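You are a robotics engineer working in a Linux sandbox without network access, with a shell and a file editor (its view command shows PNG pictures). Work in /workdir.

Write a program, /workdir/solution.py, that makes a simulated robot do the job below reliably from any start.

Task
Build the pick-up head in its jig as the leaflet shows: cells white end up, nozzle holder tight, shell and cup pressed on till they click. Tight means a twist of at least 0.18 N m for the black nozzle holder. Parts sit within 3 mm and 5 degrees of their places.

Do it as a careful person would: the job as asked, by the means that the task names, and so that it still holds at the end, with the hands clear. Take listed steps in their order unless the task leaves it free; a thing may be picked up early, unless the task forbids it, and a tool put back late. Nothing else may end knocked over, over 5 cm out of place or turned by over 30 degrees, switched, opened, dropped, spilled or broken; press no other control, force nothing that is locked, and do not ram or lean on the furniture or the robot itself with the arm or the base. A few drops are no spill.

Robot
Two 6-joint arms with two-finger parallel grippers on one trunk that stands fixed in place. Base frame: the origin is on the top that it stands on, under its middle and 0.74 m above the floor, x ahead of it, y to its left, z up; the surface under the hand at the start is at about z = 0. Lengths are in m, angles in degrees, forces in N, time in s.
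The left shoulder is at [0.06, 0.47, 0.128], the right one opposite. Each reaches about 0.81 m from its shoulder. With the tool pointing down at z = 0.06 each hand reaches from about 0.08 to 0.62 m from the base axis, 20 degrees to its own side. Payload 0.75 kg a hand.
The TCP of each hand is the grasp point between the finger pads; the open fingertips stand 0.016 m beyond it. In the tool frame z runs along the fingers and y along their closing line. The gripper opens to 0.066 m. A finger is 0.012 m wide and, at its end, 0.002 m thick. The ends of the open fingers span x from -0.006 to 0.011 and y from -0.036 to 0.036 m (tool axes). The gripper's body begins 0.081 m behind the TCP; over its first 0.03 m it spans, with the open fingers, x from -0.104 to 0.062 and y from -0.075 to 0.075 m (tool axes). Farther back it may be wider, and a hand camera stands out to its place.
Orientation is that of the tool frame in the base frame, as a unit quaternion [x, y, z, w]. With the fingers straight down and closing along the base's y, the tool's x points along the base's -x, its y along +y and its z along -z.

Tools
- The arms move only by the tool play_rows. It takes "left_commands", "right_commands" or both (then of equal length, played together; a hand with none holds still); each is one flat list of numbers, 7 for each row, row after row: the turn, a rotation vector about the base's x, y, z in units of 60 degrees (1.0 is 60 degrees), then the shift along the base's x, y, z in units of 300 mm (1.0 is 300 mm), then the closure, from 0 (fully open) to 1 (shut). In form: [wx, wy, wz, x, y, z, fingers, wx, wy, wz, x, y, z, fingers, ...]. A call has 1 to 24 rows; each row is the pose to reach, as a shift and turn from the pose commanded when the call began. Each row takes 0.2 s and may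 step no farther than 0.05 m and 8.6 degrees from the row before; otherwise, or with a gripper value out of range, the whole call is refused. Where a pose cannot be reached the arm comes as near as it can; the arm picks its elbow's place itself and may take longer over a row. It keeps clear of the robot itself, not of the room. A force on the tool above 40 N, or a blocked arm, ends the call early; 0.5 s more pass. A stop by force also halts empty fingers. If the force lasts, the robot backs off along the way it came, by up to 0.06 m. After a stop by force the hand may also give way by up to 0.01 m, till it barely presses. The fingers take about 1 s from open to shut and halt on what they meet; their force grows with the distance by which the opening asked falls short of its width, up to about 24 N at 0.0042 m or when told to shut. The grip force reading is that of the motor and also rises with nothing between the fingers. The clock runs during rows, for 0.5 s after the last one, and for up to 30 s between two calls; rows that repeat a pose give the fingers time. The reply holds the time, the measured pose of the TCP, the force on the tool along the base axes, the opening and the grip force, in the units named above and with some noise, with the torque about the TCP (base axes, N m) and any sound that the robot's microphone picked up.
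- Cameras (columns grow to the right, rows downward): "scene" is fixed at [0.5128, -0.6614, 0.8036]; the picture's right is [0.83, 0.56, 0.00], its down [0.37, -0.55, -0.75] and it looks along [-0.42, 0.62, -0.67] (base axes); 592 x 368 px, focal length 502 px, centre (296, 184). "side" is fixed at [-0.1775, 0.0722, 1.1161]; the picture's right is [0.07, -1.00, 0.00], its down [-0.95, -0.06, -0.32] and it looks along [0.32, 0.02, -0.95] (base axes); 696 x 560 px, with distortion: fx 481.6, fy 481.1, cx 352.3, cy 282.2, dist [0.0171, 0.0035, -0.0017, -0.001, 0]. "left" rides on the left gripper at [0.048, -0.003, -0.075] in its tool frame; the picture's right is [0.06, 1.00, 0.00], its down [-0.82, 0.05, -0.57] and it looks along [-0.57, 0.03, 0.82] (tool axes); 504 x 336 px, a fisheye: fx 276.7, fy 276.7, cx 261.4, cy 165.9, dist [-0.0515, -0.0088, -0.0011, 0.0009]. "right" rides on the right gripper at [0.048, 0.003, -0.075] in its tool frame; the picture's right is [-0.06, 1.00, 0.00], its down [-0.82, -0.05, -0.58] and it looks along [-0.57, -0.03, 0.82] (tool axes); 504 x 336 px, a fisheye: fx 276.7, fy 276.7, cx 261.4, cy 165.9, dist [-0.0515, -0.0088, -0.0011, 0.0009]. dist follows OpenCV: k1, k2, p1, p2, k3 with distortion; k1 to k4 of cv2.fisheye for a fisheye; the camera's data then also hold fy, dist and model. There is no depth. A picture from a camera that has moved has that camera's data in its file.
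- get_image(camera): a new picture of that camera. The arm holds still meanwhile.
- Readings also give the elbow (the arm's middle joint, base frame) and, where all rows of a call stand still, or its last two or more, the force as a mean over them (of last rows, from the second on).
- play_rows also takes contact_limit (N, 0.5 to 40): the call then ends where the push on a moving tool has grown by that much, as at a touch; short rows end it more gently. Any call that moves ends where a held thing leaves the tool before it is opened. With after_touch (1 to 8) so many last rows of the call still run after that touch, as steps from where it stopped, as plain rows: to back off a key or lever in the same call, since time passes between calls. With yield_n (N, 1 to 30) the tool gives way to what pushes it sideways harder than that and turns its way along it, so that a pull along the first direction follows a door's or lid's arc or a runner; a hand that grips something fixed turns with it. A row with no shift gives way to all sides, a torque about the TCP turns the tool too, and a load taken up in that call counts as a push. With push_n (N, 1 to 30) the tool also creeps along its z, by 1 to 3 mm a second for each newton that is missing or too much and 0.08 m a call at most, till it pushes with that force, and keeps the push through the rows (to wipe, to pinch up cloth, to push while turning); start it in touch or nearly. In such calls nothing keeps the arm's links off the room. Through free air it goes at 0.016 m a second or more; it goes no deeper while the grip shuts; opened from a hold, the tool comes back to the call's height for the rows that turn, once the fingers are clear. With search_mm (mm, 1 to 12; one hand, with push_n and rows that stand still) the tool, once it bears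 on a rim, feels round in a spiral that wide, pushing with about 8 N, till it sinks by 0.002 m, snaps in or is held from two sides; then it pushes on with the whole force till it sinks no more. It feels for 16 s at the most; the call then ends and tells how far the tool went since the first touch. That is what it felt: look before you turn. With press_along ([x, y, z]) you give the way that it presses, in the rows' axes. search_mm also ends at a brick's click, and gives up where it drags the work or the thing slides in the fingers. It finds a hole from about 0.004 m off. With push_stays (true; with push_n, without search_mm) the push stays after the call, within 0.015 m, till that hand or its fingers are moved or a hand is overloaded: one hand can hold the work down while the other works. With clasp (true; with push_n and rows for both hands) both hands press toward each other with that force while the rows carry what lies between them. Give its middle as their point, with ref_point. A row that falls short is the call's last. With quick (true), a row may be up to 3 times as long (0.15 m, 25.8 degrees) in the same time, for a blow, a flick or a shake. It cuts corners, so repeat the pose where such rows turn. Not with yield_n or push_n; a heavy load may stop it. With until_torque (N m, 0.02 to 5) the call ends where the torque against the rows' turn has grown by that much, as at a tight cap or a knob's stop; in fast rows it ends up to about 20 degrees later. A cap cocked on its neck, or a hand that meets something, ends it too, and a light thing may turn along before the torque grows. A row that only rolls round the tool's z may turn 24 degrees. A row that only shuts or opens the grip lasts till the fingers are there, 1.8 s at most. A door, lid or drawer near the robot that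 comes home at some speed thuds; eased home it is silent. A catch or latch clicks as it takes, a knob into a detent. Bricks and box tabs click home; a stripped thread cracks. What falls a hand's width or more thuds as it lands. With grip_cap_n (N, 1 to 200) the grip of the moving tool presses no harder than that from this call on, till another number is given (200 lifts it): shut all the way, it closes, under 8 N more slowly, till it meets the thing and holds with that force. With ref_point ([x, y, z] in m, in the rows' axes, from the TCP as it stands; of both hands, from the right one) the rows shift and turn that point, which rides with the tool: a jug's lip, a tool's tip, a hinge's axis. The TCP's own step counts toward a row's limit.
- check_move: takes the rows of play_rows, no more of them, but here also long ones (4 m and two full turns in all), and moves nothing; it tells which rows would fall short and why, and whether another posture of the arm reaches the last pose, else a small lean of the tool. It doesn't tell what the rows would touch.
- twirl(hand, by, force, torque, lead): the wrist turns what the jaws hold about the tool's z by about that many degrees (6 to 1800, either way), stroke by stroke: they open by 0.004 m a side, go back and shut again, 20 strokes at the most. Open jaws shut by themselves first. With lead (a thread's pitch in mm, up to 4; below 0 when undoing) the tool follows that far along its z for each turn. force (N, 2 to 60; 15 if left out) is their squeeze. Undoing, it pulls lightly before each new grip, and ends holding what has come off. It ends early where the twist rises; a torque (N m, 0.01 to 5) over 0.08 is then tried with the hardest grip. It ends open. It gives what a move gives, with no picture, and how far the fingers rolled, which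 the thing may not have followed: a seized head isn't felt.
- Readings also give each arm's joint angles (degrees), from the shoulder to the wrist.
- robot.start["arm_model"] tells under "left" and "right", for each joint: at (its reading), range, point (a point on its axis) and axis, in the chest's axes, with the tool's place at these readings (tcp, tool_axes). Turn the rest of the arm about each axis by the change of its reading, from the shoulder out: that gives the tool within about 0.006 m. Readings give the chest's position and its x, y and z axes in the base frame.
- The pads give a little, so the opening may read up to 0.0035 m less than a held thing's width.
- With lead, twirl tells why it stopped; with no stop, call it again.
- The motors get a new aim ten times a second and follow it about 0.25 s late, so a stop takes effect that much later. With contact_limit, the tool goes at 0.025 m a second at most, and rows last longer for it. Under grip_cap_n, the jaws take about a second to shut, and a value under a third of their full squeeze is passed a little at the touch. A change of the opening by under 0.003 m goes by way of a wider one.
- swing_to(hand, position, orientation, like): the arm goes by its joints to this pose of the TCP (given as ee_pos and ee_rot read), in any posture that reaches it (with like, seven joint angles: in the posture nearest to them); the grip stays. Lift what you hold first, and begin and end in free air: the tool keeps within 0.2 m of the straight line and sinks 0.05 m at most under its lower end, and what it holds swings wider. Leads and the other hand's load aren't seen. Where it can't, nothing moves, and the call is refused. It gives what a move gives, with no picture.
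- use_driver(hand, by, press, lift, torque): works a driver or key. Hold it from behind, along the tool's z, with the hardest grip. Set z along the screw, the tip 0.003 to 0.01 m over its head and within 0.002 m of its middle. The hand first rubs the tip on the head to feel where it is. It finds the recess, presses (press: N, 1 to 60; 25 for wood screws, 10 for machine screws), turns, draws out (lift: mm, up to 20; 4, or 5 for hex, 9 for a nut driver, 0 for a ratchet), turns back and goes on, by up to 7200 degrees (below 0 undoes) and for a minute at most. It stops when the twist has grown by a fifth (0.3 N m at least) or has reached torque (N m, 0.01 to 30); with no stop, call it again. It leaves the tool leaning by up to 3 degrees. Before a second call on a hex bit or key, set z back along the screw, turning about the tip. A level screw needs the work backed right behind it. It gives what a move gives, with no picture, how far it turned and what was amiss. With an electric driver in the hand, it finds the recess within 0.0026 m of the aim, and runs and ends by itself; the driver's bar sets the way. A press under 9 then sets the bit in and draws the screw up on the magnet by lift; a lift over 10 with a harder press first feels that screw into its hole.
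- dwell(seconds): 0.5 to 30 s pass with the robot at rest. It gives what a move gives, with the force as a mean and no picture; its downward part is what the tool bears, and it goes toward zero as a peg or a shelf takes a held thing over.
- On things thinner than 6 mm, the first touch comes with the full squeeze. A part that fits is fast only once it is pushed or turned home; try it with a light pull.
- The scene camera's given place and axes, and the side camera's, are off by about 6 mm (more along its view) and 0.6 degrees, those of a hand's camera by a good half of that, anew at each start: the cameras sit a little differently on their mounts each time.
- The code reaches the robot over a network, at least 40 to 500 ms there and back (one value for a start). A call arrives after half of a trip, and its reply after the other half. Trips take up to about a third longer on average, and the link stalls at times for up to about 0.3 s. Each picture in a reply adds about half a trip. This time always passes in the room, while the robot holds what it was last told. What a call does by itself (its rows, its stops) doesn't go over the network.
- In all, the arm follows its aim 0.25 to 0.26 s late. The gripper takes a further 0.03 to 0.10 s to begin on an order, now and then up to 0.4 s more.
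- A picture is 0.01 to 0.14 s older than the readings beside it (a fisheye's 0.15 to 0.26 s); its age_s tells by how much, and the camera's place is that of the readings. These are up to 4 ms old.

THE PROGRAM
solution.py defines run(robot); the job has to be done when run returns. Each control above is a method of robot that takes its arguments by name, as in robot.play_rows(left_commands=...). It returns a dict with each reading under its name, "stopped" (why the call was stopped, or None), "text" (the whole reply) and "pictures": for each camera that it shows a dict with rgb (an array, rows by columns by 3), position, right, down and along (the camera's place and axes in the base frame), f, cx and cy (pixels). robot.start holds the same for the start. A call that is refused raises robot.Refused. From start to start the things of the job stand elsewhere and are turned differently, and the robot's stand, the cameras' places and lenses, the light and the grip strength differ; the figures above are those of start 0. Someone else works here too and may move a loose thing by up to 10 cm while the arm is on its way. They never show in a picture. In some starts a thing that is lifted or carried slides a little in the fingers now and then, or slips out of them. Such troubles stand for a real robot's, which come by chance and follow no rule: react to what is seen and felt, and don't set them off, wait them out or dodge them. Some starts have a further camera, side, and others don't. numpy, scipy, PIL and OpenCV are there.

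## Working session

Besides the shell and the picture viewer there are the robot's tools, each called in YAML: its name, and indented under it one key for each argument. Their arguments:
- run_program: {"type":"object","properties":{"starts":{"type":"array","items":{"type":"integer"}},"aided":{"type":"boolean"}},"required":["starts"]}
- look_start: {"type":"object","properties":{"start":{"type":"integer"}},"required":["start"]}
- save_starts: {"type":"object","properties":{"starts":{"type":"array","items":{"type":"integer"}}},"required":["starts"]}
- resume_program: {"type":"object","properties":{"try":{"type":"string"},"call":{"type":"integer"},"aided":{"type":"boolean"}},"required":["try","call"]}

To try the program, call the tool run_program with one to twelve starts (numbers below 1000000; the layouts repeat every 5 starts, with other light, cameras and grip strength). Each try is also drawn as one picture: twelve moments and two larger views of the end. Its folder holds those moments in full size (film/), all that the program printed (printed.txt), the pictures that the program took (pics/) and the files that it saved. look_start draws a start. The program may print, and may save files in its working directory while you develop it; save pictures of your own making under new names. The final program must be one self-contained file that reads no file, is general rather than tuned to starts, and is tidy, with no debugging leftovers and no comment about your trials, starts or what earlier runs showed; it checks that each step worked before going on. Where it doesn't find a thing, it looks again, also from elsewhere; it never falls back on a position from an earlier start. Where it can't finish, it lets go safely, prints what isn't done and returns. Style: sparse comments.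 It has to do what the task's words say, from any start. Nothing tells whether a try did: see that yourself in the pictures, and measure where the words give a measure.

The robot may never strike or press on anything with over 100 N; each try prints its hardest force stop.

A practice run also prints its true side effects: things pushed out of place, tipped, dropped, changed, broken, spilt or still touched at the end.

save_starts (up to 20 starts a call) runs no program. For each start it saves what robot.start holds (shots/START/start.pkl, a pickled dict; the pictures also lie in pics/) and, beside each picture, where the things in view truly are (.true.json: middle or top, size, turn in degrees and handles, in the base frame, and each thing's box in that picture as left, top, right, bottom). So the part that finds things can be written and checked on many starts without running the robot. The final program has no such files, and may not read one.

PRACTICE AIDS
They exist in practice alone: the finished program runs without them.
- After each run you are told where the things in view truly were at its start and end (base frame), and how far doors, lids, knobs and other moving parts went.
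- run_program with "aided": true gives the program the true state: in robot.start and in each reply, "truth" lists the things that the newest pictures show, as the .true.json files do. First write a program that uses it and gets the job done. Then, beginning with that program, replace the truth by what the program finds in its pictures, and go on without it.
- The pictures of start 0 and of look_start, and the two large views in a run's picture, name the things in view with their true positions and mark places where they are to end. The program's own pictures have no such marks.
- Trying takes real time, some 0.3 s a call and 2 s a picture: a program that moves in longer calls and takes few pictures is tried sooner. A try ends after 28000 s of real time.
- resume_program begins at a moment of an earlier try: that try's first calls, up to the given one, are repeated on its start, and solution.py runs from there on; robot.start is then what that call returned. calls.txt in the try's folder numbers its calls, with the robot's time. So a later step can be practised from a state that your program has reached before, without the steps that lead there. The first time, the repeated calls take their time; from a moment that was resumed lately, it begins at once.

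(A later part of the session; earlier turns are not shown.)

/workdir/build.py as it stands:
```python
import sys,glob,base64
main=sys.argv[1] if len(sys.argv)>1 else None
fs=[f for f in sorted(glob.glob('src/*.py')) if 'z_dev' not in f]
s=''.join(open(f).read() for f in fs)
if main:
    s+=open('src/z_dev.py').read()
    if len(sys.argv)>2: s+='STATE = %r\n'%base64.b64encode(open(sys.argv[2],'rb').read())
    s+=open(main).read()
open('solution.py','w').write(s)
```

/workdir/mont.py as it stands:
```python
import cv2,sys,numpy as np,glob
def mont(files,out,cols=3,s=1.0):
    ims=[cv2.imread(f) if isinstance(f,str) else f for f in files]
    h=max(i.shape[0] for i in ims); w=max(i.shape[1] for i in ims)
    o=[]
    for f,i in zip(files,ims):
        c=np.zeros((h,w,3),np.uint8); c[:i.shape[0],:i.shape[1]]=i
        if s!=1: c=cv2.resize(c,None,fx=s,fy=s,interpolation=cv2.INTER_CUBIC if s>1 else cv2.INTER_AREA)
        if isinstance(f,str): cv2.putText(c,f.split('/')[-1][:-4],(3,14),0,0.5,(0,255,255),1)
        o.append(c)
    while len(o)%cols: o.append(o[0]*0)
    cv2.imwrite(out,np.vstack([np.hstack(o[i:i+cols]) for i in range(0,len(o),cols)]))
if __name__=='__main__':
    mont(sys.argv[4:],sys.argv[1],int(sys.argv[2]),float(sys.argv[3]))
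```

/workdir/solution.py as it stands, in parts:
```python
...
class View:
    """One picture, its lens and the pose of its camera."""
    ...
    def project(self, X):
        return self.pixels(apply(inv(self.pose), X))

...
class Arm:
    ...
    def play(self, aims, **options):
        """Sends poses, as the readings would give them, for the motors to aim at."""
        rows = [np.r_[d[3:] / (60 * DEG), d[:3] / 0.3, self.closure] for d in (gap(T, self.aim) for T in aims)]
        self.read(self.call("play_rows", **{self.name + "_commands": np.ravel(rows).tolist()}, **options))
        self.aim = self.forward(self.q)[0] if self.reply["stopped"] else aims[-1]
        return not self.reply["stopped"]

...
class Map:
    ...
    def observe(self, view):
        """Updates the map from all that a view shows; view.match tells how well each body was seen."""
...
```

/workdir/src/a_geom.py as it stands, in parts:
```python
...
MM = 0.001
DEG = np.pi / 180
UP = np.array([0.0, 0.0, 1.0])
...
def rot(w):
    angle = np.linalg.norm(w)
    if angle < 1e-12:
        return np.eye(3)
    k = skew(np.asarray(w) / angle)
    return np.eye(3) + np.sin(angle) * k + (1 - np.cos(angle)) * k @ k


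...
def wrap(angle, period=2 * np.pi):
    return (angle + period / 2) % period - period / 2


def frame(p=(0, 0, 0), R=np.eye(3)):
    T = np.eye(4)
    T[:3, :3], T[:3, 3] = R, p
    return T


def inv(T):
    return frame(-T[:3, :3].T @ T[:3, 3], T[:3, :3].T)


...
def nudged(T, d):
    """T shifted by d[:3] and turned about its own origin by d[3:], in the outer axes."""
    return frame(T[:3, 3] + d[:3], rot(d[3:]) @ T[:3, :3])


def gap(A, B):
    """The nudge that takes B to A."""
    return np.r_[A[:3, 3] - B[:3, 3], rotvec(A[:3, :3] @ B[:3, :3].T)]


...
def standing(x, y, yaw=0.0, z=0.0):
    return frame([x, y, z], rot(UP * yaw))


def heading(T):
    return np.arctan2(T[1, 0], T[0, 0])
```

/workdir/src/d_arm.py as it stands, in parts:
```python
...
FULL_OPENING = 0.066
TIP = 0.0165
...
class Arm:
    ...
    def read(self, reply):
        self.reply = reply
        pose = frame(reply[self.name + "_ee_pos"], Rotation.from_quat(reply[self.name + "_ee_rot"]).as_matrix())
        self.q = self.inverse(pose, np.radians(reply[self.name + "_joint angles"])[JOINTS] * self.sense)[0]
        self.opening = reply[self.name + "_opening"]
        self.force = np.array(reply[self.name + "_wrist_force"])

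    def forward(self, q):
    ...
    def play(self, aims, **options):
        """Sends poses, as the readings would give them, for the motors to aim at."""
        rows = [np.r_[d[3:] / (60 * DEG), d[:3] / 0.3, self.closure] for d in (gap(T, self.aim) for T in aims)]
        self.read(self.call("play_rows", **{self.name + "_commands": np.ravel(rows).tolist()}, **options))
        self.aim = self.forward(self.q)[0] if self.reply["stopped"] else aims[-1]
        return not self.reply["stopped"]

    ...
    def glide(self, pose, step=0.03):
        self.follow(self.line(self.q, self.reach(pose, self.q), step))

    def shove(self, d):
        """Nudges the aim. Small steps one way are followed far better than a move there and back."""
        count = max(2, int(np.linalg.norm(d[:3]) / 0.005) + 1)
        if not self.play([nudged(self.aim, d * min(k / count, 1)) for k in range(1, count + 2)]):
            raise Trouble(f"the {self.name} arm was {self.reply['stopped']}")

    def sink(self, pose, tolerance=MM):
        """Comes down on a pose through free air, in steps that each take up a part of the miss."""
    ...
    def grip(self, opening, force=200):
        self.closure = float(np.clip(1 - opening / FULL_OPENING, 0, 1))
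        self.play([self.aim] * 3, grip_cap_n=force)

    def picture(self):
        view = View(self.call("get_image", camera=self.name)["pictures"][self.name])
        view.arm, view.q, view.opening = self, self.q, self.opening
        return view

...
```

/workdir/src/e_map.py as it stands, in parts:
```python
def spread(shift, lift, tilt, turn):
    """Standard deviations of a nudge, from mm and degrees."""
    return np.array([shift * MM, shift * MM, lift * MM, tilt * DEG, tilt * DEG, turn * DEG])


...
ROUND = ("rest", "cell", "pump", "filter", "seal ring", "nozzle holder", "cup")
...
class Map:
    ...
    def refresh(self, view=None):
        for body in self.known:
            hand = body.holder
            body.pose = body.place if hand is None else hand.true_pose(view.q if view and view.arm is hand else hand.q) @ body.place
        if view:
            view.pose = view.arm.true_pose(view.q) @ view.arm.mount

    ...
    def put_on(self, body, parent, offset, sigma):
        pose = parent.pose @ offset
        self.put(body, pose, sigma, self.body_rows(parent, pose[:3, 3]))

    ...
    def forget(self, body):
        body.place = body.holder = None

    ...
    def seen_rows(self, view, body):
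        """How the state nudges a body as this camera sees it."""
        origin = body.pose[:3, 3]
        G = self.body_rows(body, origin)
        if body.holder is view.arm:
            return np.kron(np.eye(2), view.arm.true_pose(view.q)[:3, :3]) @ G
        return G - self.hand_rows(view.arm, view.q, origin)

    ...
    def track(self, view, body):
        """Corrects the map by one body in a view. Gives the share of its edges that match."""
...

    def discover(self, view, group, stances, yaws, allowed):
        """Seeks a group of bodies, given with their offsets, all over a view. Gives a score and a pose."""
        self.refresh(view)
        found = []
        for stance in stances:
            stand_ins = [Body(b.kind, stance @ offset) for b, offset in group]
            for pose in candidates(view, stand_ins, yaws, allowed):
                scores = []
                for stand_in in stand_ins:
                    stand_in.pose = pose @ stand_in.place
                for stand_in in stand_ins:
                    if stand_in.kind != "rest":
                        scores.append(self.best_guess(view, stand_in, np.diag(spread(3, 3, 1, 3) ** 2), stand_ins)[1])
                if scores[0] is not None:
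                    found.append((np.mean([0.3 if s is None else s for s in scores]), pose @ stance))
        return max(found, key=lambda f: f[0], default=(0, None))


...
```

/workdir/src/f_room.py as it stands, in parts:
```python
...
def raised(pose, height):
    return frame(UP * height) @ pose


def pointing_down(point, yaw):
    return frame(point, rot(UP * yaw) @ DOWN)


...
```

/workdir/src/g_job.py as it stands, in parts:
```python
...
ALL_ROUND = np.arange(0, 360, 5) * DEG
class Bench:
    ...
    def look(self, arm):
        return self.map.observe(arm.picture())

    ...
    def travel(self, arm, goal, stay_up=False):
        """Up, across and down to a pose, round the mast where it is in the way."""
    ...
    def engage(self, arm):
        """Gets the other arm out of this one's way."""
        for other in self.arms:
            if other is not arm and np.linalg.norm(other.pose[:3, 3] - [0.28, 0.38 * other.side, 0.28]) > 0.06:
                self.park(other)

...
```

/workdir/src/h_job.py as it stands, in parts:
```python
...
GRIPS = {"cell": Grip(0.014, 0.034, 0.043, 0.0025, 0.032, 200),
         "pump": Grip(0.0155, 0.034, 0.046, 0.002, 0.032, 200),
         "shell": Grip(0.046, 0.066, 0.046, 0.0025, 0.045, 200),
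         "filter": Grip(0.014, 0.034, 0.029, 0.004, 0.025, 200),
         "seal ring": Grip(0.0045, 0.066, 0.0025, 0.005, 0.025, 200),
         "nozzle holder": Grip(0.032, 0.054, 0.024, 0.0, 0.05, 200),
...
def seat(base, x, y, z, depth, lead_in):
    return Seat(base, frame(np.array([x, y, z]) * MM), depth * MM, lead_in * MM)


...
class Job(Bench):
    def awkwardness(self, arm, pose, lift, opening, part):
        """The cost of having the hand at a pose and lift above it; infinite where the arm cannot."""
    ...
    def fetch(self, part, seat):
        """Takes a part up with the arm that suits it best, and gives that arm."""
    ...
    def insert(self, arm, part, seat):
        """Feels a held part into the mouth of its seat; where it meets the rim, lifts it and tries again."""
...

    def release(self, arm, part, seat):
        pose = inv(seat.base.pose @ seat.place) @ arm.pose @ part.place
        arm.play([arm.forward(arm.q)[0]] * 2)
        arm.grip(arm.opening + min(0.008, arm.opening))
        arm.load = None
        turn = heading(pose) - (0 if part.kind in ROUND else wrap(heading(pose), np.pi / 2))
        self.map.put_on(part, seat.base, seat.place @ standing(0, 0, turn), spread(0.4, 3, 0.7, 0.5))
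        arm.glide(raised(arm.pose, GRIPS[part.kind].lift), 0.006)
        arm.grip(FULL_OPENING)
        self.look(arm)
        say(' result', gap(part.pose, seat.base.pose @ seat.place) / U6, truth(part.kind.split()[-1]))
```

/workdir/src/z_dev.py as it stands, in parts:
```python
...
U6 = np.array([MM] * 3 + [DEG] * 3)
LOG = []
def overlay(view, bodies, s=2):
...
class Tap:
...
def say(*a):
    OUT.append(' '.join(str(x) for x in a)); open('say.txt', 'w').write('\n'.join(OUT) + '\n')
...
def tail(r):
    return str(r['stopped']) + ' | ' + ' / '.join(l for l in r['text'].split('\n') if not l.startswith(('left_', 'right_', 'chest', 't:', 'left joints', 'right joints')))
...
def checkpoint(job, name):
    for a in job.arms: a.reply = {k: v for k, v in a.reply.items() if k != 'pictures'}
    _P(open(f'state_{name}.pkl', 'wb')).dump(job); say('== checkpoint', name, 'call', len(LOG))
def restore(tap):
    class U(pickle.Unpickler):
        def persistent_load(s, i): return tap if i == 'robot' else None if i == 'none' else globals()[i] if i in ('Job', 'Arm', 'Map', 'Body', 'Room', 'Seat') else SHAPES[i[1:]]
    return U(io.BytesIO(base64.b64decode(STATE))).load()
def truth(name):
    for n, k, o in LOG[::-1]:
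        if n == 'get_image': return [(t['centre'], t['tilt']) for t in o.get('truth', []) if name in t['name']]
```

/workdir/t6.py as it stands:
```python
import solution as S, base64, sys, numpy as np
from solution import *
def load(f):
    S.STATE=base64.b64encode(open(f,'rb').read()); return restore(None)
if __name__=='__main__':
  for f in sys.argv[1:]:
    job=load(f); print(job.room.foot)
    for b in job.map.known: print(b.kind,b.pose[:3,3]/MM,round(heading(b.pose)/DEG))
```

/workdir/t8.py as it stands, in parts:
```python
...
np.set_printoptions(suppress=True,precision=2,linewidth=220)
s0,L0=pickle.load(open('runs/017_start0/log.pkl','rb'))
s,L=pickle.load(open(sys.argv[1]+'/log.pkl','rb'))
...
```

```bash
cd /workdir; python3 - <<'E'
s=open('src/e_map.py').read()
s=s.replace('''    def discover(self, view, group''','''    def choose(self, view, body, parent, guesses):
        """Tries places of a body on a parent, each with its doubt, and keeps the one that the view shows."""
        merits = []
        for place, sigma in guesses:
            self.put_on(body, parent, place, sigma)
            self.refresh(view)
            G = self.seen_rows(view, body)
            fit = self.fit(view, body, G @ self.P @ G.T)
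            merits.append(fit.share * fit.edges / (fit.edges + 10) if fit else 0)
        say('  merits', np.array(merits))
        self.put_on(body, parent, *guesses[np.argmax(merits)])
        self.refresh(view)
        if (self.track(view, body) or 0) < 0.5:
            self.forget(body)
        return body.place is not None

    def discover(self, view, group''')
open('src/e_map.py','w').write(s)
s=open('src/h_job.py').read()
a=s.index('    def release(')
s=s[:a]+'''    def release(self, arm, part, seat):
        pose = inv(seat.base.pose @ seat.place) @ arm.pose @ part.place
        arm.play([arm.forward(arm.q)[0]] * 2)
        arm.grip(arm.opening + min(0.008, arm.opening))
        arm.load = None
        turn = heading(pose) - (0 if part.kind in ROUND else wrap(heading(pose), np.pi / 2))
        self.map.put_on(part, seat.base, seat.place @ standing(0, 0, turn), spread(0.4, 3, 0.7, 0.5))
        self.back_off(arm, GRIPS[part.kind].lift)

    def back_off(self, arm, lift):
        arm.glide(raised(arm.pose, lift + 0.008), 0.006)
        arm.grip(FULL_OPENING)

    def inspect(self, arm, part, seat):
        """Looks how a part sits. Gives the nudge from its place, or None if it is not at its seat."""
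        home = seat.place @ standing(0, 0, heading(inv(seat.base.pose @ seat.place) @ part.pose))
        guesses = [(raised(home, h), spread(0.5, 1.5, 1.5, 0.5)) for h in np.arange(0, seat.depth + 0.002, 0.004)]
        if part is self.ring:
            guesses += [(nudged(home, np.r_[0, 0, 0.0095, rot(UP * a)[:, 0] * 16 * DEG]), spread(1, 1.5, 5, 0.5)) for a in ALL_ROUND[::9]]
            guesses += [(raised(home, seat.depth), spread(2.5, 0.5, 4, 0.5))]
        self.map.forget(part)
        view = self.look(arm)
        found = self.map.choose(view, part, seat.base, guesses)
        cv2.imwrite(f'i{len(LOG):03d}.jpg', overlay(view, self.map.known))
        say(' result', found and gap(part.pose, seat.base.pose @ home) / U6, truth(part.kind.split()[-1]))
        return gap(part.pose, seat.base.pose @ home) if found else None

    def push_ring_down(self, seat):
        """Presses the ring level and down the neck with both fingertips, one of them on its high side."""
        ring, home = self.ring, seat.base.pose @ seat.place
        slope = np.arctan2(ring.pose[1, 2], ring.pose[0, 2])
        plans = []
        for arm in self.arms:
            for turn in np.radians([90, -90, 70, -70, 110, -110, 45, -45, 135, -135]):
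                pose = pointing_down(home[:3, 3] + UP * ring.height, slope + turn) @ frame([-0.005, 0, -TIP])
                plans.append((self.awkwardness(arm, pose, 0.04, 0.028, ring) + 2 * np.cos(turn) ** 2 + 5 * (arm.pose[2, 3] > 0.25), arm, pose))
        cost, arm, pose = min(plans, key=lambda p: p[0])
        say('push ring', cost, arm.name, slope / DEG)
        hold = inv(home) @ pose
        self.engage(arm)
        arm.closure = 1 - 0.028 / FULL_OPENING
        self.travel(arm, raised(pose, 0.035))
        self.look(arm)
        arm.sink(raised(seat.base.pose @ seat.place @ hold, 0.019))
        free = arm.force[2]
        for _ in range(20):
            miss = gap(arm.pose, seat.base.pose @ seat.place @ hold)[:3]
            say('  step', miss / MM, arm.force, tail(arm.reply))
            if miss[2] < 0.003 or arm.force[2] > free + 6:
                break
            arm.shove(np.r_[-0.5 * miss[:2], -0.002, 0, 0, 0])
        arm.picture(); say(truth('ring'))
        arm.grip(0.034)
        self.back_off(arm, 0.035 - miss[2])
        return arm
'''
open('src/h_job.py','w').write(s)
E
cat > x_ring.py <<'E'
def run(robot):
    tap = Tap(robot)
    try:
        job = restore(tap); shell = job.shell
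        for part, s in ((job.ring, seat(shell, 0, 0, 56.1, 14, 3)), (job.holder, seat(shell, 0, 0, 61, 9, 8))):
            checkpoint(job, part.kind.split()[-1])
            arm = job.fetch(part, s); arm.heard = ''
            say(truth(part.kind))
            say(job.insert(arm, part, s))
            arm.picture(); say(truth(part.kind))
            if part is job.holder: job.look(arm); checkpoint(job, 'twirl'); break
            job.release(arm, part, s)
            checkpoint(job, 'released')
            for _ in range(3):
                off = job.inspect(arm, part, s)
                if off[2] < 0.003: break
                arm = job.push_ring_down(s)
            if truth('ring')[0][0][2] > 0.082: break
    finally: pickle.dump((robot.start, LOG), open('log.pkl', 'wb'))
E
python3 build.py x_ring.py runs/017_start0/state_ring.pkl
```

```text
(no output)
```

resume_program:
  try: "017_start0"
  call: 201
  aided: true

```text
start 0: the program crashed; ended at 662 s after 269 calls; force stops 1, the hardest at 42 N; side effects: ph seal is still touched; ph nozzle is still touched; picture: runs/024_start0/film.png
truly, at the start (base frame, m): purple cell middle [0.015, 0.256, 0.029], turned 103.0 degrees; purple cell middle [0.026, 0.212, 0.029], turned 103.0 degrees; small air pump middle [0.036, 0.168, 0.03], turned 103.0 degrees; yellow filter middle [0.046, 0.124, 0.016], turned 103.0 degrees; green seal ring middle [0.171, -0.023, 0.015], turned 82.0 degrees; white shell middle [0.164, 0.212, 0.035], turned -95.0 degrees; black nozzle holder middle [0.117, -0.131, 0.026], turned 128.0 degrees; red suction cup middle [0.211, -0.146, 0.009], turned 115.0 degrees; leaflet middle [0.439, -0.53, 0.133], turned -90.0 degrees; white sample box right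 lid wing middle [0.201, -0.499, 0.002], turned to 0.0 degrees (shut 90.0, open 0.0); white sample box right back ear middle [0.212, -0.6, 0.002], turned to 0.0 degrees (shut 90.0, open 0.0); white sample box right side middle [0.212, -0.702, 0.002], turned to -0.0 degrees (shut 90.0, open 0.0); white sample box lid middle [0.1, -0.502, 0.002], turned to -0.0 degrees (shut 90.0, open 0.0); white sample box lid flap middle [0.1, -0.41, 0.002], turned to 0.0 degrees (shut 90.0, open 0.0); white sample box back wall middle [0.1, -0.599, 0.002], turned to -0.0 degrees (shut 90.0, open 0.0); grey end plate middle [0.14, 0.09, 0.018], turned -90.0 degrees
truly, at the end (base frame, m): green seal ring middle [0.142, 0.09, 0.093], turned 73.0 degrees; white shell middle [0.141, 0.091, 0.069], turned -86.0 degrees; black nozzle holder middle [0.142, 0.089, 0.125], turned -155.0 degrees; red suction cup middle [0.211, -0.146, 0.009], turned 115.0 degrees; grey end plate middle [0.14, 0.097, 0.024], turned -88.0 degrees; seal rest middle [0.166, -0.023, 0.008], turned -98.0 degrees; parts block middle [0.031, 0.193, 0.007], turned -77.0 degrees; leaflet middle [0.439, -0.53, 0.133], turned -90.0 degrees; leaflet middle [0.425, -0.046, 0.133], turned -83.0 degrees; white sample box right lid wing middle [0.201, -0.499, 0.002], turned to 0.0 degrees (shut 90.0, open 0.0); white sample box lid flap middle [0.1, -0.41, 0.002], turned to 0.0 degrees (shut 90.0, open 0.0); white sample box lid middle [0.1, -0.502, 0.002], turned to -0.0 degrees (shut 90.0, open 0.0); white sample box right back ear middle [0.212, -0.6, 0.002], turned to 0.0 degrees (shut 90.0, open 0.0); white sample box back wall middle [0.1, -0.599, 0.002], turned to -0.0 degrees (shut 90.0, open 0.0); white sample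 box right side middle [0.212, -0.702, 0.002], turned to -0.0 degrees (shut 90.0, open 0.0)
truly, parts that move: white sample box right lid wing turns from 90 (shut) to 0 (open) degrees: 0 at the start, 0 to 0 on the way, 0 at the end; white sample box right back ear turns from 90 (shut) to 0 (open) degrees: 0 at the start, 0 to 0 on the way, 0 at the end; white sample box right side turns from 90 (shut) to 0 (open) degrees: -0 at the start, -0 to -0 on the way, -0 at the end; white sample box lid turns from 90 (shut) to 0 (open) degrees: -0 at the start, -0 to -0 on the way, -0 at the end; white sample box lid flap turns from 90 (shut) to 0 (open) degrees: 0 at the start, 0 to 0 on the way, 0 at the end; white sample box back wall turns from 90 (shut) to 0 (open) degrees: -0 at the start, -0 to -0 on the way, -0 at the end
Traceback (most recent call last):
  File "solution.py", line 1397, in run
    say(job.insert(arm, part, s))
        ~~~~~~~~~~^^^^^^^^^^^^^^
  File "solution.py", line 1255, in insert
    arm.sink(hand(0.004, aside), 0.9 * MM)
    ~~~~~~~~^^^^^^^^^^^^^^^^^^^^^^^^^^^^^^
  File "solution.py", line 507, in sink
    self.shove(step)
    ~~~~~~~~~~^^^^^^
  File "solution.py", line 496, in shove
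    raise Trouble(f"the {self.name} arm was {self.reply['stopped']}")
<run_path>.Trouble: the left arm was stopped in row 3 (left hand): the force on the tool passed its limit at 42 N (the readings are from after the stop); the commanded pose is now the measured one
```

```bash
cd /workdir; grep -v sink runs/024_start0/say.txt | cut -c1-150
```

```text
== checkpoint ring call 0
pick seal ring left 6.17 lean 11.999999999999986 yaw 287.61494483452725
 look1 c2 [-1.43  0.07  0.15  0.01 -0.02  0.06] seal:0.83 nozz:0.84 cup:0.97 
 look2 c4 [-0.58 -0.01 -0.32  0.09 -0.04 -0.01] seal:0.86 nozz:0.84 cup:1.00 
 look3 c11 [ 0.16  0.02  0.16 -0.04 -0.03  0.04] seal:0.83 cup:0.97 
 look4 c13 [-0.19  0.05 -0.01 -0.03 -0.02  0.01] jig:0.83 seal:0.93 cup:1.00 
 look5 c17 [-0.08  0.08 -0.14  0.06 -0.02  0.  ] jig:0.95 seal:0.85 cup:0.95 
 held 0.0057 24.2 [ 6.35 15.2  17.79] [-11.91  -0.  ]
 lifted 0.0057 [-0.68  1.61 15.82  0.92 -0.07 -0.47]
 look6 c27 [ 0.3   0.09  0.17 -0.01 -0.07  0.01] seal:0.84 jig:0.93 cup:0.93 held [ 4.66 14.88 17.91] [-11.46   0.09]
[([0.166, -0.025, 0.031], 2)]
insert seal ring 9.09
 look7 c29 [ 0.68 -0.26  0.19 -0.09 -0.04 -0.01] seal:0.90 jig:0.89 shel:0.73 held [ 4.48 14.89 17.95] [-11.24  -0.08]
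 look8 c31 [ 0.01  0.1  -0.22 -0.07  0.08  0.  ] seal:0.88 jig:0.85 shel:0.77 filt:0.64 held [ 4.45 14.9  18.  ] [-11.15  -0.18]
 look9 c34 [-0.07  0.06  0.03 -0.02 -0.   -0.04] seal:0.91 rack:0.80 jig:0.85 shel:0.87 filt:0.83 held [ 4.43 14.91 18.03] [-11.15  -0.22]
  step [ 0.63 -0.14  4.23] [-0.1 -1.8  1.4] None | 
  step [0.54 0.16 3.92] [ 0.7 -1.   2.7] None | 
  step [-0.11  0.21  3.6 ] [ 1.  -0.8  3.1] None | 
  step [-0.17  0.1   1.6 ] [ 0.  -1.   2.4] None | 
  step [-0.24  0.09  0.5 ] [ 0.  -1.5  2.9] None | 
  step [-0.17 -0.38  0.34] [-0.7 -0.6  6.8] None | 
True
[([0.139, 0.089, 0.092], 3)]
== checkpoint released call 47
 look11 c48 [-0.03 -0.1  -0.17 -0.07 -0.   -0.07] jig:0.89 shel:0.52 filt:0.51 nozz:0.77 cup:0.92 
  merits [0.43 0.48 0.46 0.47 0.53 0.51 0.4  0.47 0.45 0.66 0.66 0.76 0.53]
 result [  0.74   0.02   8.86   6.67 -17.97   0.95] [([0.14, 0.09, 0.088], 21)]
push ring 1.742739829690836 left -156.8783267945123
 look12 c50 [ 0.05 -0.01  0.14  0.22 -0.05  0.09] jig:0.85 shel:0.78 seal:0.75 filt:0.89 cup:0.96 
  step [ 0.4   0.7  18.16] [-0.1 -1.1  3. ] None | 
  step [ 0.74  0.31 17.08] [ 1.  -1.4  2.4] None | 
  step [ 1.04  0.21 15.03] [-0.2 -0.5  1.8] None | 
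  step [ 1.17  0.29 13.03] [ 0.7 -1.1  2.6] None | 
  step [ 0.29 -0.43 10.13] [ 0.8 -1.2  2.2] None | 
  step [-1.02  0.15  8.72] [ 0.4 -0.7  2.8] None | 
  step [-0.69 -0.45  6.83] [-0.1 -0.7  2.7] None | 
  step [-0.86 -0.28  4.12] [ 0.6 -1.5  2.9] None | 
  step [-0.71 -0.21  2.05] [-0.1 -1.   2.5] None | 
[([0.141, 0.09, 0.079], 0)]
 look14 c68 [ 0.09 -0.15 -0.1  -0.07 -0.03  0.02] jig:0.95 shel:0.68 filt:0.67 nozz:0.75 cup:0.96 
  merits [0.61 0.62 0.48 0.51 0.76 0.63 0.57 0.66 0.41 0.47 0.68 0.49 0.34]
 result [-0.07  1.53  4.94 10.47  1.27 -0.18] [([0.141, 0.09, 0.079], 0)]
push ring 2.0039332817435302 left -83.6562286987856
 look15 c70 [ 0.47  1.16  0.28  0.29 -0.07 -0.09] jig:0.89 shel:0.79 seal:0.80 filt:0.78 cup:1.00 
  step [ 0.38  0.37 18.28] [-0.6 -1.4  1.7] None | 
  step [ 0.1   0.75 16.48] [-0.1 -2.6  1.6] None | 
  step [ 0.56  0.05 15.84] [ 0.3 -0.9  2.7] None | 
  step [ 0.58  0.43 13.84] [-0.3 -1.7  2.1] None | 
  step [ 0.6   0.02 12.84] [ 0.4 -0.2  2.5] None | 
  step [ 0.54 -1.19 11.17] [ 0.8 -1.   2.9] None | 
  step [0.15 0.46 8.13] [ 0.2 -2.1  1.7] None | 
  step [ 0.08 -0.05  6.84] [0.7 0.1 2.7] None | 
  step [ 0.41 -0.15  6.26] [ 0.5 -0.9  2.7] None | 
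  step [ 0.14 -0.67  3.76] [ 0.1 -1.8  1.9] None | 
  step [ 0.06 -0.78  2.06] [ 1.2 -2.5  6.2] None | 
[([0.141, 0.09, 0.079], 0)]
 look17 c88 [ 0.33 -0.12 -0.12  0.   -0.19 -0.  ] rack:0.48 jig:0.88 shel:0.80 nozz:0.90 filt:0.70 cup:0.96 
  merits [0.69 0.72 0.53 0.63 0.52 0.56 0.72 0.72 0.45 0.48 0.47 0.49 0.36]
 result [-1.32  0.39  4.87 -1.26  8.57  0.05] [([0.14, 0.09, 0.079], 0)]
push ring 1.7931835918182708 left 3.1753212144342866
 look18 c90 [-1.14 -1.12 -0.05 -0.22  0.28  0.04] rack:0.92 jig:0.89 shel:0.83 seal:0.75 filt:0.67 nozz:0.79 cup:1.00 
  step [ 0.58 -0.74 18.3 ] [ 0.7 -2.1  2.5] None | 
  step [ 0.5   0.04 15.99] [ 0.1 -1.5  2.1] None | 
  step [ 0.41 -0.44 15.39] [ 0.3 -1.   2.3] None | 
  step [ 0.23 -0.16 13.19] [-0.2 -1.   2.8] None | 
  step [-0.16  0.91 11.08] [-0.4  0.1  2. ] None | 
  step [0.07 0.61 9.68] [ 0.  -1.9  2.7] None | 
  step [ 0.41 -0.01  7.18] [-0.3 -0.8  2.8] None | 
  step [0.03 0.17 5.48] [ 0.8 -1.5  1.9] None | 
  step [ 0.05 -0.14  4.08] [ 0.7 -0.2  1.8] None | 
  step [ 0.41 -0.96  2.22] [ 0.  -0.4  6.3] None | 
[([0.14, 0.09, 0.079], 0)]
== checkpoint holder call 107
pick nozzle holder left 1.01 lean 11.999999999999986 yaw 270.104915281168
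 look20 c109 [-0.88 -0.15 -0.05 -0.06  0.16 -0.04] nozz:0.93 cup:0.95 
 look21 c111 [ 0.11 -0.    0.06  0.08  0.    0.03] nozz:0.87 cup:0.90 
 look22 c116 [-0.21 -0.02 -0.39  0.06 -0.01 -0.06] nozz:0.94 cup:0.93 
 held 0.0315 23.9 [ 4.97 -0.   23.29] [-12.03   0.  ]
 lifted 0.0315 [-0.68  0.72 41.15  1.04  0.16 -0.17]
 look23 c124 [ 0.24  0.07 -0.04 -0.01 -0.03  0.01] nozz:0.94 cup:0.98 held [ 4.44  0.03 22.96] [-10.91   0.  ]
[([0.117, -0.13, 0.067], 1)]
insert nozzle holder 0.34
 look24 c126 [ 1.52  0.46  0.44  0.12 -0.31  0.02] nozz:0.88 jig:0.89 shel:0.79 seal:0.86 filt:0.86 held [ 4.57  0.04 22.75] [-10.83  -0.03]
 look25 c128 [-0.39 -0.24 -0.    0.02 -0.01  0.03] nozz:0.88 jig:0.95 shel:0.81 seal:0.89 held [ 4.61  0.05 22.68] [-10.77  -0.03]
 look26 c134 [ 0.17  0.18  0.06  0.04  0.09 -0.  ] nozz:0.86 jig:0.83 shel:0.90 seal:0.90 held [ 4.65  0.06 22.64] [-10.76  -0.05]
  step [-0.06  0.86  0.42] [ 0.   3.2 -0.6] None | 
  step [-0.45  0.5  -2.2 ] [ 0.4  4.2 -0.3] None | 
  step [-0.44  0.25 -2.18] [-0.1  0.7  2.4] None | 
  step [-0.44 -0.05 -2.17] [-0.1  1.7  3.4] None | 
 look27 c150 [-0.03 -0.21 -0.15  0.04  0.04 -0.01] nozz:0.84 jig:0.92 shel:0.50 seal:0.77 held [ 4.72  0.11 22.91] [-9.47  0.31]
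  step [0.4  0.14 2.96] [-0.9  4.5 -2.2] None | 
  step [ 1.02 -0.02  2.89] [-0.7  1.3 -1.1] None | 
  step [ 1.03 -0.47  2.71] [0.1 1.5 1. ] None | 
 look28 c164 [ 0.24  0.38 -0.03  0.02 -0.03  0.04] nozz:0.89 jig:0.81 shel:0.56 seal:0.74 held [ 4.73  0.06 22.77] [-9.14  0.47]
  step [0.73 0.16 3.25] [0.1 0.5 0.3] None | 
  step [0.69 0.24 2.47] [ 0.6 -0.3  1.1] None | 
  step [0.66 0.23 1.95] [-0.3 -0.4 -0.3] None | 
  step [0.58 0.18 0.97] [ 0.3  1.7 -0.1] None | 
  step [ 0.79 -0.63  0.08] [1.7 0.3 1.3] None | 
  step [ 0.7  -0.53 -0.82] [ 0.9 -0.2  1.7] None | 
  step [ 0.51 -0.54 -1.82] [-0.2  0.1  2.4] None | 
  step [-0.3  -0.57 -2.11] [-0.1 -0.9  7.3] None | 
 look29 c183 [-0.27 -0.19 -0.1   0.01 -0.   -0.04] nozz:0.90 jig:0.93 shel:0.31 seal:0.64 held [ 4.56  0.02 22.86] [-8.37  0.44]
  step [ 0.24 -0.06  3.31] [-0.8 -3.3 -0.5] None | 
  step [0.31 0.03 2.84] [ 0.2 -5.2  1.2] None | 
  step [0.42 0.02 2.24] [ 0.  -3.5  0.6] None | 
  step [0.33 0.07 1.46] [ 0.8 -4.2  1.1] None | 
  step [0.34 0.26 0.56] [ 0.5 -3.   1.6] None | 
  step [-0.05  0.26 -1.04] [ 0.6 -1.4  2.2] None | 
  step [-0.17  0.3  -1.9 ] [ 0.2 -0.5  4.1] None | 
 look30 c200 [ 0.13 -0.03 -0.07 -0.03 -0.    0.  ] nozz:0.90 jig:0.85 shel:0.43 seal:0.90 held [ 4.37  0.01 22.96] [-7.42  0.49]
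  step [ 0.35 -0.44  4.68] [-0.3  3.1 -1.5] None | 
  step [ 0.34 -0.35  4.57] [ 0.8 -0.7  0.6] None | 
  step [ 0.81 -0.34  3.06] [0.3 0.3 0.7] None | 
  step [ 0.81 -0.35  2.55] [ 1.3 -0.8  0.7] None | 
  step [ 0.72 -0.15  1.45] [ 0.  -0.8  2.2] None | 
 look31 c213 [ 0.14  0.02 -0.08  0.06 -0.01  0.  ] nozz:0.95 jig:0.83 shel:0.64 seal:0.79 held [ 4.27  0.   22.94] [-6.93  0.49]
  step [ 0.07 -2.21  4.88] [-0.4 -4.   9.5] None | 
  step [-0.   -2.05  4.83] [-0.2 -2.9 10.3] None | 
  step [-0.11 -2.15  4.73] [-0.4 -4.6 13.1] None | 
 look32 c239 [ 0.08 -0.24 -0.03 -0.1   0.06 -0.02] nozz:0.83 jig:0.83 shel:0.33 seal:0.72 held [ 4.19 -0.04 22.86] [-6.83  0.05]
  step [0.58 0.44 4.7 ] [ 0.6 -1.4 18.2] None | 
  step [0.58 0.69 4.58] [-0.3 -1.6 22.5] None | 
 look33 c256 [ 0.02  0.13 -0.08  0.04  0.02 -0.02] nozz:0.90 jig:0.72 shel:0.00 seal:0.00 held [ 3.37  0.04 17.  ] [-6.58 -2.14]
```

```bash
cd /workdir; python3 - <<'E'
import cv2,numpy as np,glob
from mont import mont
fs=sorted(glob.glob('runs/024_start0/i*.jpg'))+['runs/024_start0/o%03d.jpg'%i for i in (26,27,29)]
print(fs)
ims=[cv2.convertScaleAbs(cv2.imread(f)[40:400,280:760],alpha=1.3) for f in fs]
mont(ims,'v/a.png',3,1.15)
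E
grep -n -A14 'look26' runs/024_start0/say.txt | cut -c1-140
```

```text
['runs/024_start0/i048.jpg', 'runs/024_start0/i068.jpg', 'runs/024_start0/i088.jpg', 'runs/024_start0/o026.jpg', 'runs/024_start0/o027.jpg', 'runs/024_start0/o029.jpg']
143: look26 c134 [ 0.17  0.18  0.06  0.04  0.09 -0.  ] nozz:0.86 jig:0.83 shel:0.90 seal:0.90 held [ 4.65  0.06 22.64] [-10.76  -0.05]
144-  sink [-0.16  0.43  8.   -0.02  0.15  0.11] [-0.5 -0.7  1.4]
145-  sink [ 1.12  0.59  3.93 -0.    0.23  0.04] [-1.  -1.8  1.8]
146-  sink [ 1.44  0.6   1.81 -0.03  0.12  0.18] [ 0.1 -1.4  2.1]
147-  sink [0.52 0.89 0.8  0.09 0.24 0.44] [ 0.  -2.   2.4]
148-  sink [ 0.11  1.24 -1.77  0.07 -0.11  0.11] [ 0.6 -4.1  2.7]
149-  sink [ 0.    1.26 -1.88  0.07 -0.22  0.01] [-0.6  3.7 -0.1]
150-  sink [-0.1   1.06 -2.08  0.07 -0.24 -0.13] [0.4 1.9 1.3]
151-  sink [-0.08  0.72 -3.58  0.33 -0.05 -0.08] [ 0.   3.2 -0.6]
152-  step [-0.06  0.86  0.42] [ 0.   3.2 -0.6] None | 
153-  step [-0.45  0.5  -2.2 ] [ 0.4  4.2 -0.3] None | 
154-  step [-0.44  0.25 -2.18] [-0.1  0.7  2.4] None | 
155-  step [-0.44 -0.05 -2.17] [-0.1  1.7  3.4] None | 
156-  sink [ 0.23  1.29  6.5   1.23 -0.58  0.46] [-0.6 -0.7 -5.2]
157-  sink [ 1.41 -2.63  6.52 -0.24 -0.61 -0.32] [-0.2 -7.2 -1.7]
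```

View /workdir/v/a.png

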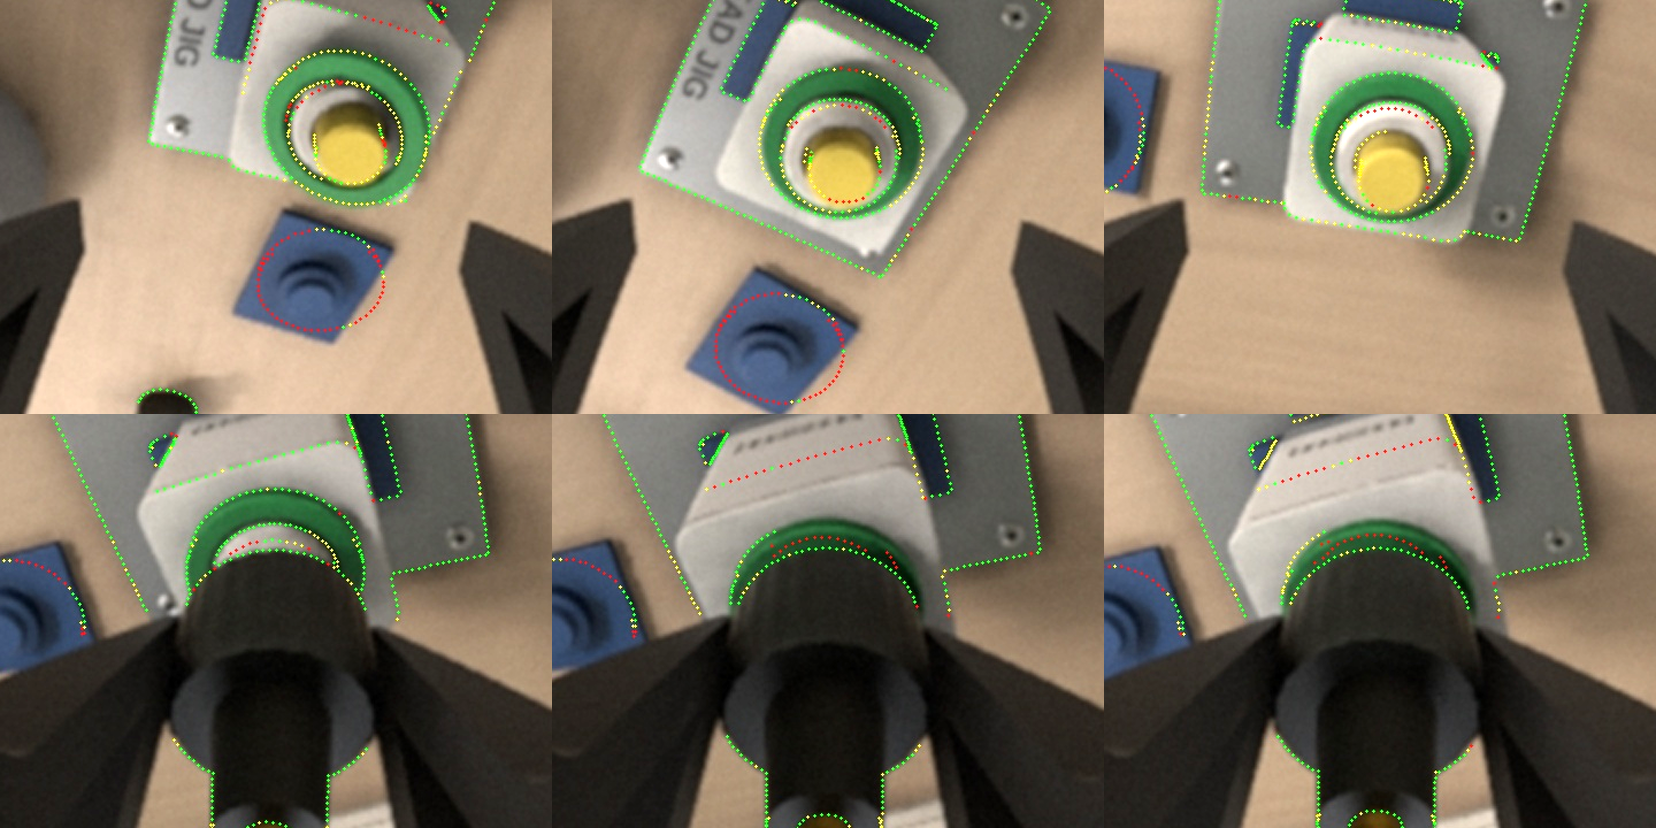

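```bash
cd /workdir; cat > t9.py <<'E'
import sys,pickle,base64,cv2
import solution as S
from solution import *
from t6 import load
from mont import mont
S.say=lambda *a: print(*a)
run='runs/024_start0'
job=load(run+'/state_released.pkl'); s0,L=pickle.load(open(run+'/log.pkl','rb'))
arm=job.arms[0]; ims=[]
for i in range(47,92):
    n,k,o=L[i]
    if n=='play_rows': arm.read(o); continue
    if i+1 not in (68,70,88,90): continue
    v=View(o['pictures']['left']); v.arm,v.q,v.opening=arm,arm.q,arm.opening
    job.map.forget(job.ring); job.map.observe(v)
    job.map.put_on(job.ring,job.shell,frame(UP*0.0561),spread(0.3,0.3,0.1,0.1)); job.map.refresh(v)
    print(i+1,job.map.track(v,job.ring),gap(job.ring.pose,job.shell.pose)/U6, gap(job.shell.pose,job.jig.pose)/U6)
    u=v.project(job.ring.middle).astype(int)
    im=overlay(v,job.map.known,6)[max(0,u[1]-55)*6:(u[1]+55)*6,(u[0]-62)*6:(u[0]+62)*6]
    ims.append(cv2.convertScaleAbs(im,alpha=1.3))
mont(ims,'v/a.png',2,1)
E
python3 t9.py
```

```text
68 0.6776859504132231 [ 0.4  -0.53 56.   -0.    0.    0.  ] [-0.48  0.27 19.67  0.8   0.1   0.22]
70 0.9047619047619048 [ 0.49 -0.37 56.15 -0.    0.01  0.  ] [-0.45  0.35 19.84  0.76  0.15  0.2 ]
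88 0.7368421052631579 [ 0.07 -0.37 56.02 -0.    0.    0.  ] [-0.46  0.49 19.93  0.74  0.16  0.18]
90 0.7433628318584071 [-0.04 -0.71 55.92  0.01 -0.   -0.  ] [-0.45  0.51 19.88  0.76  0.17  0.21]
```

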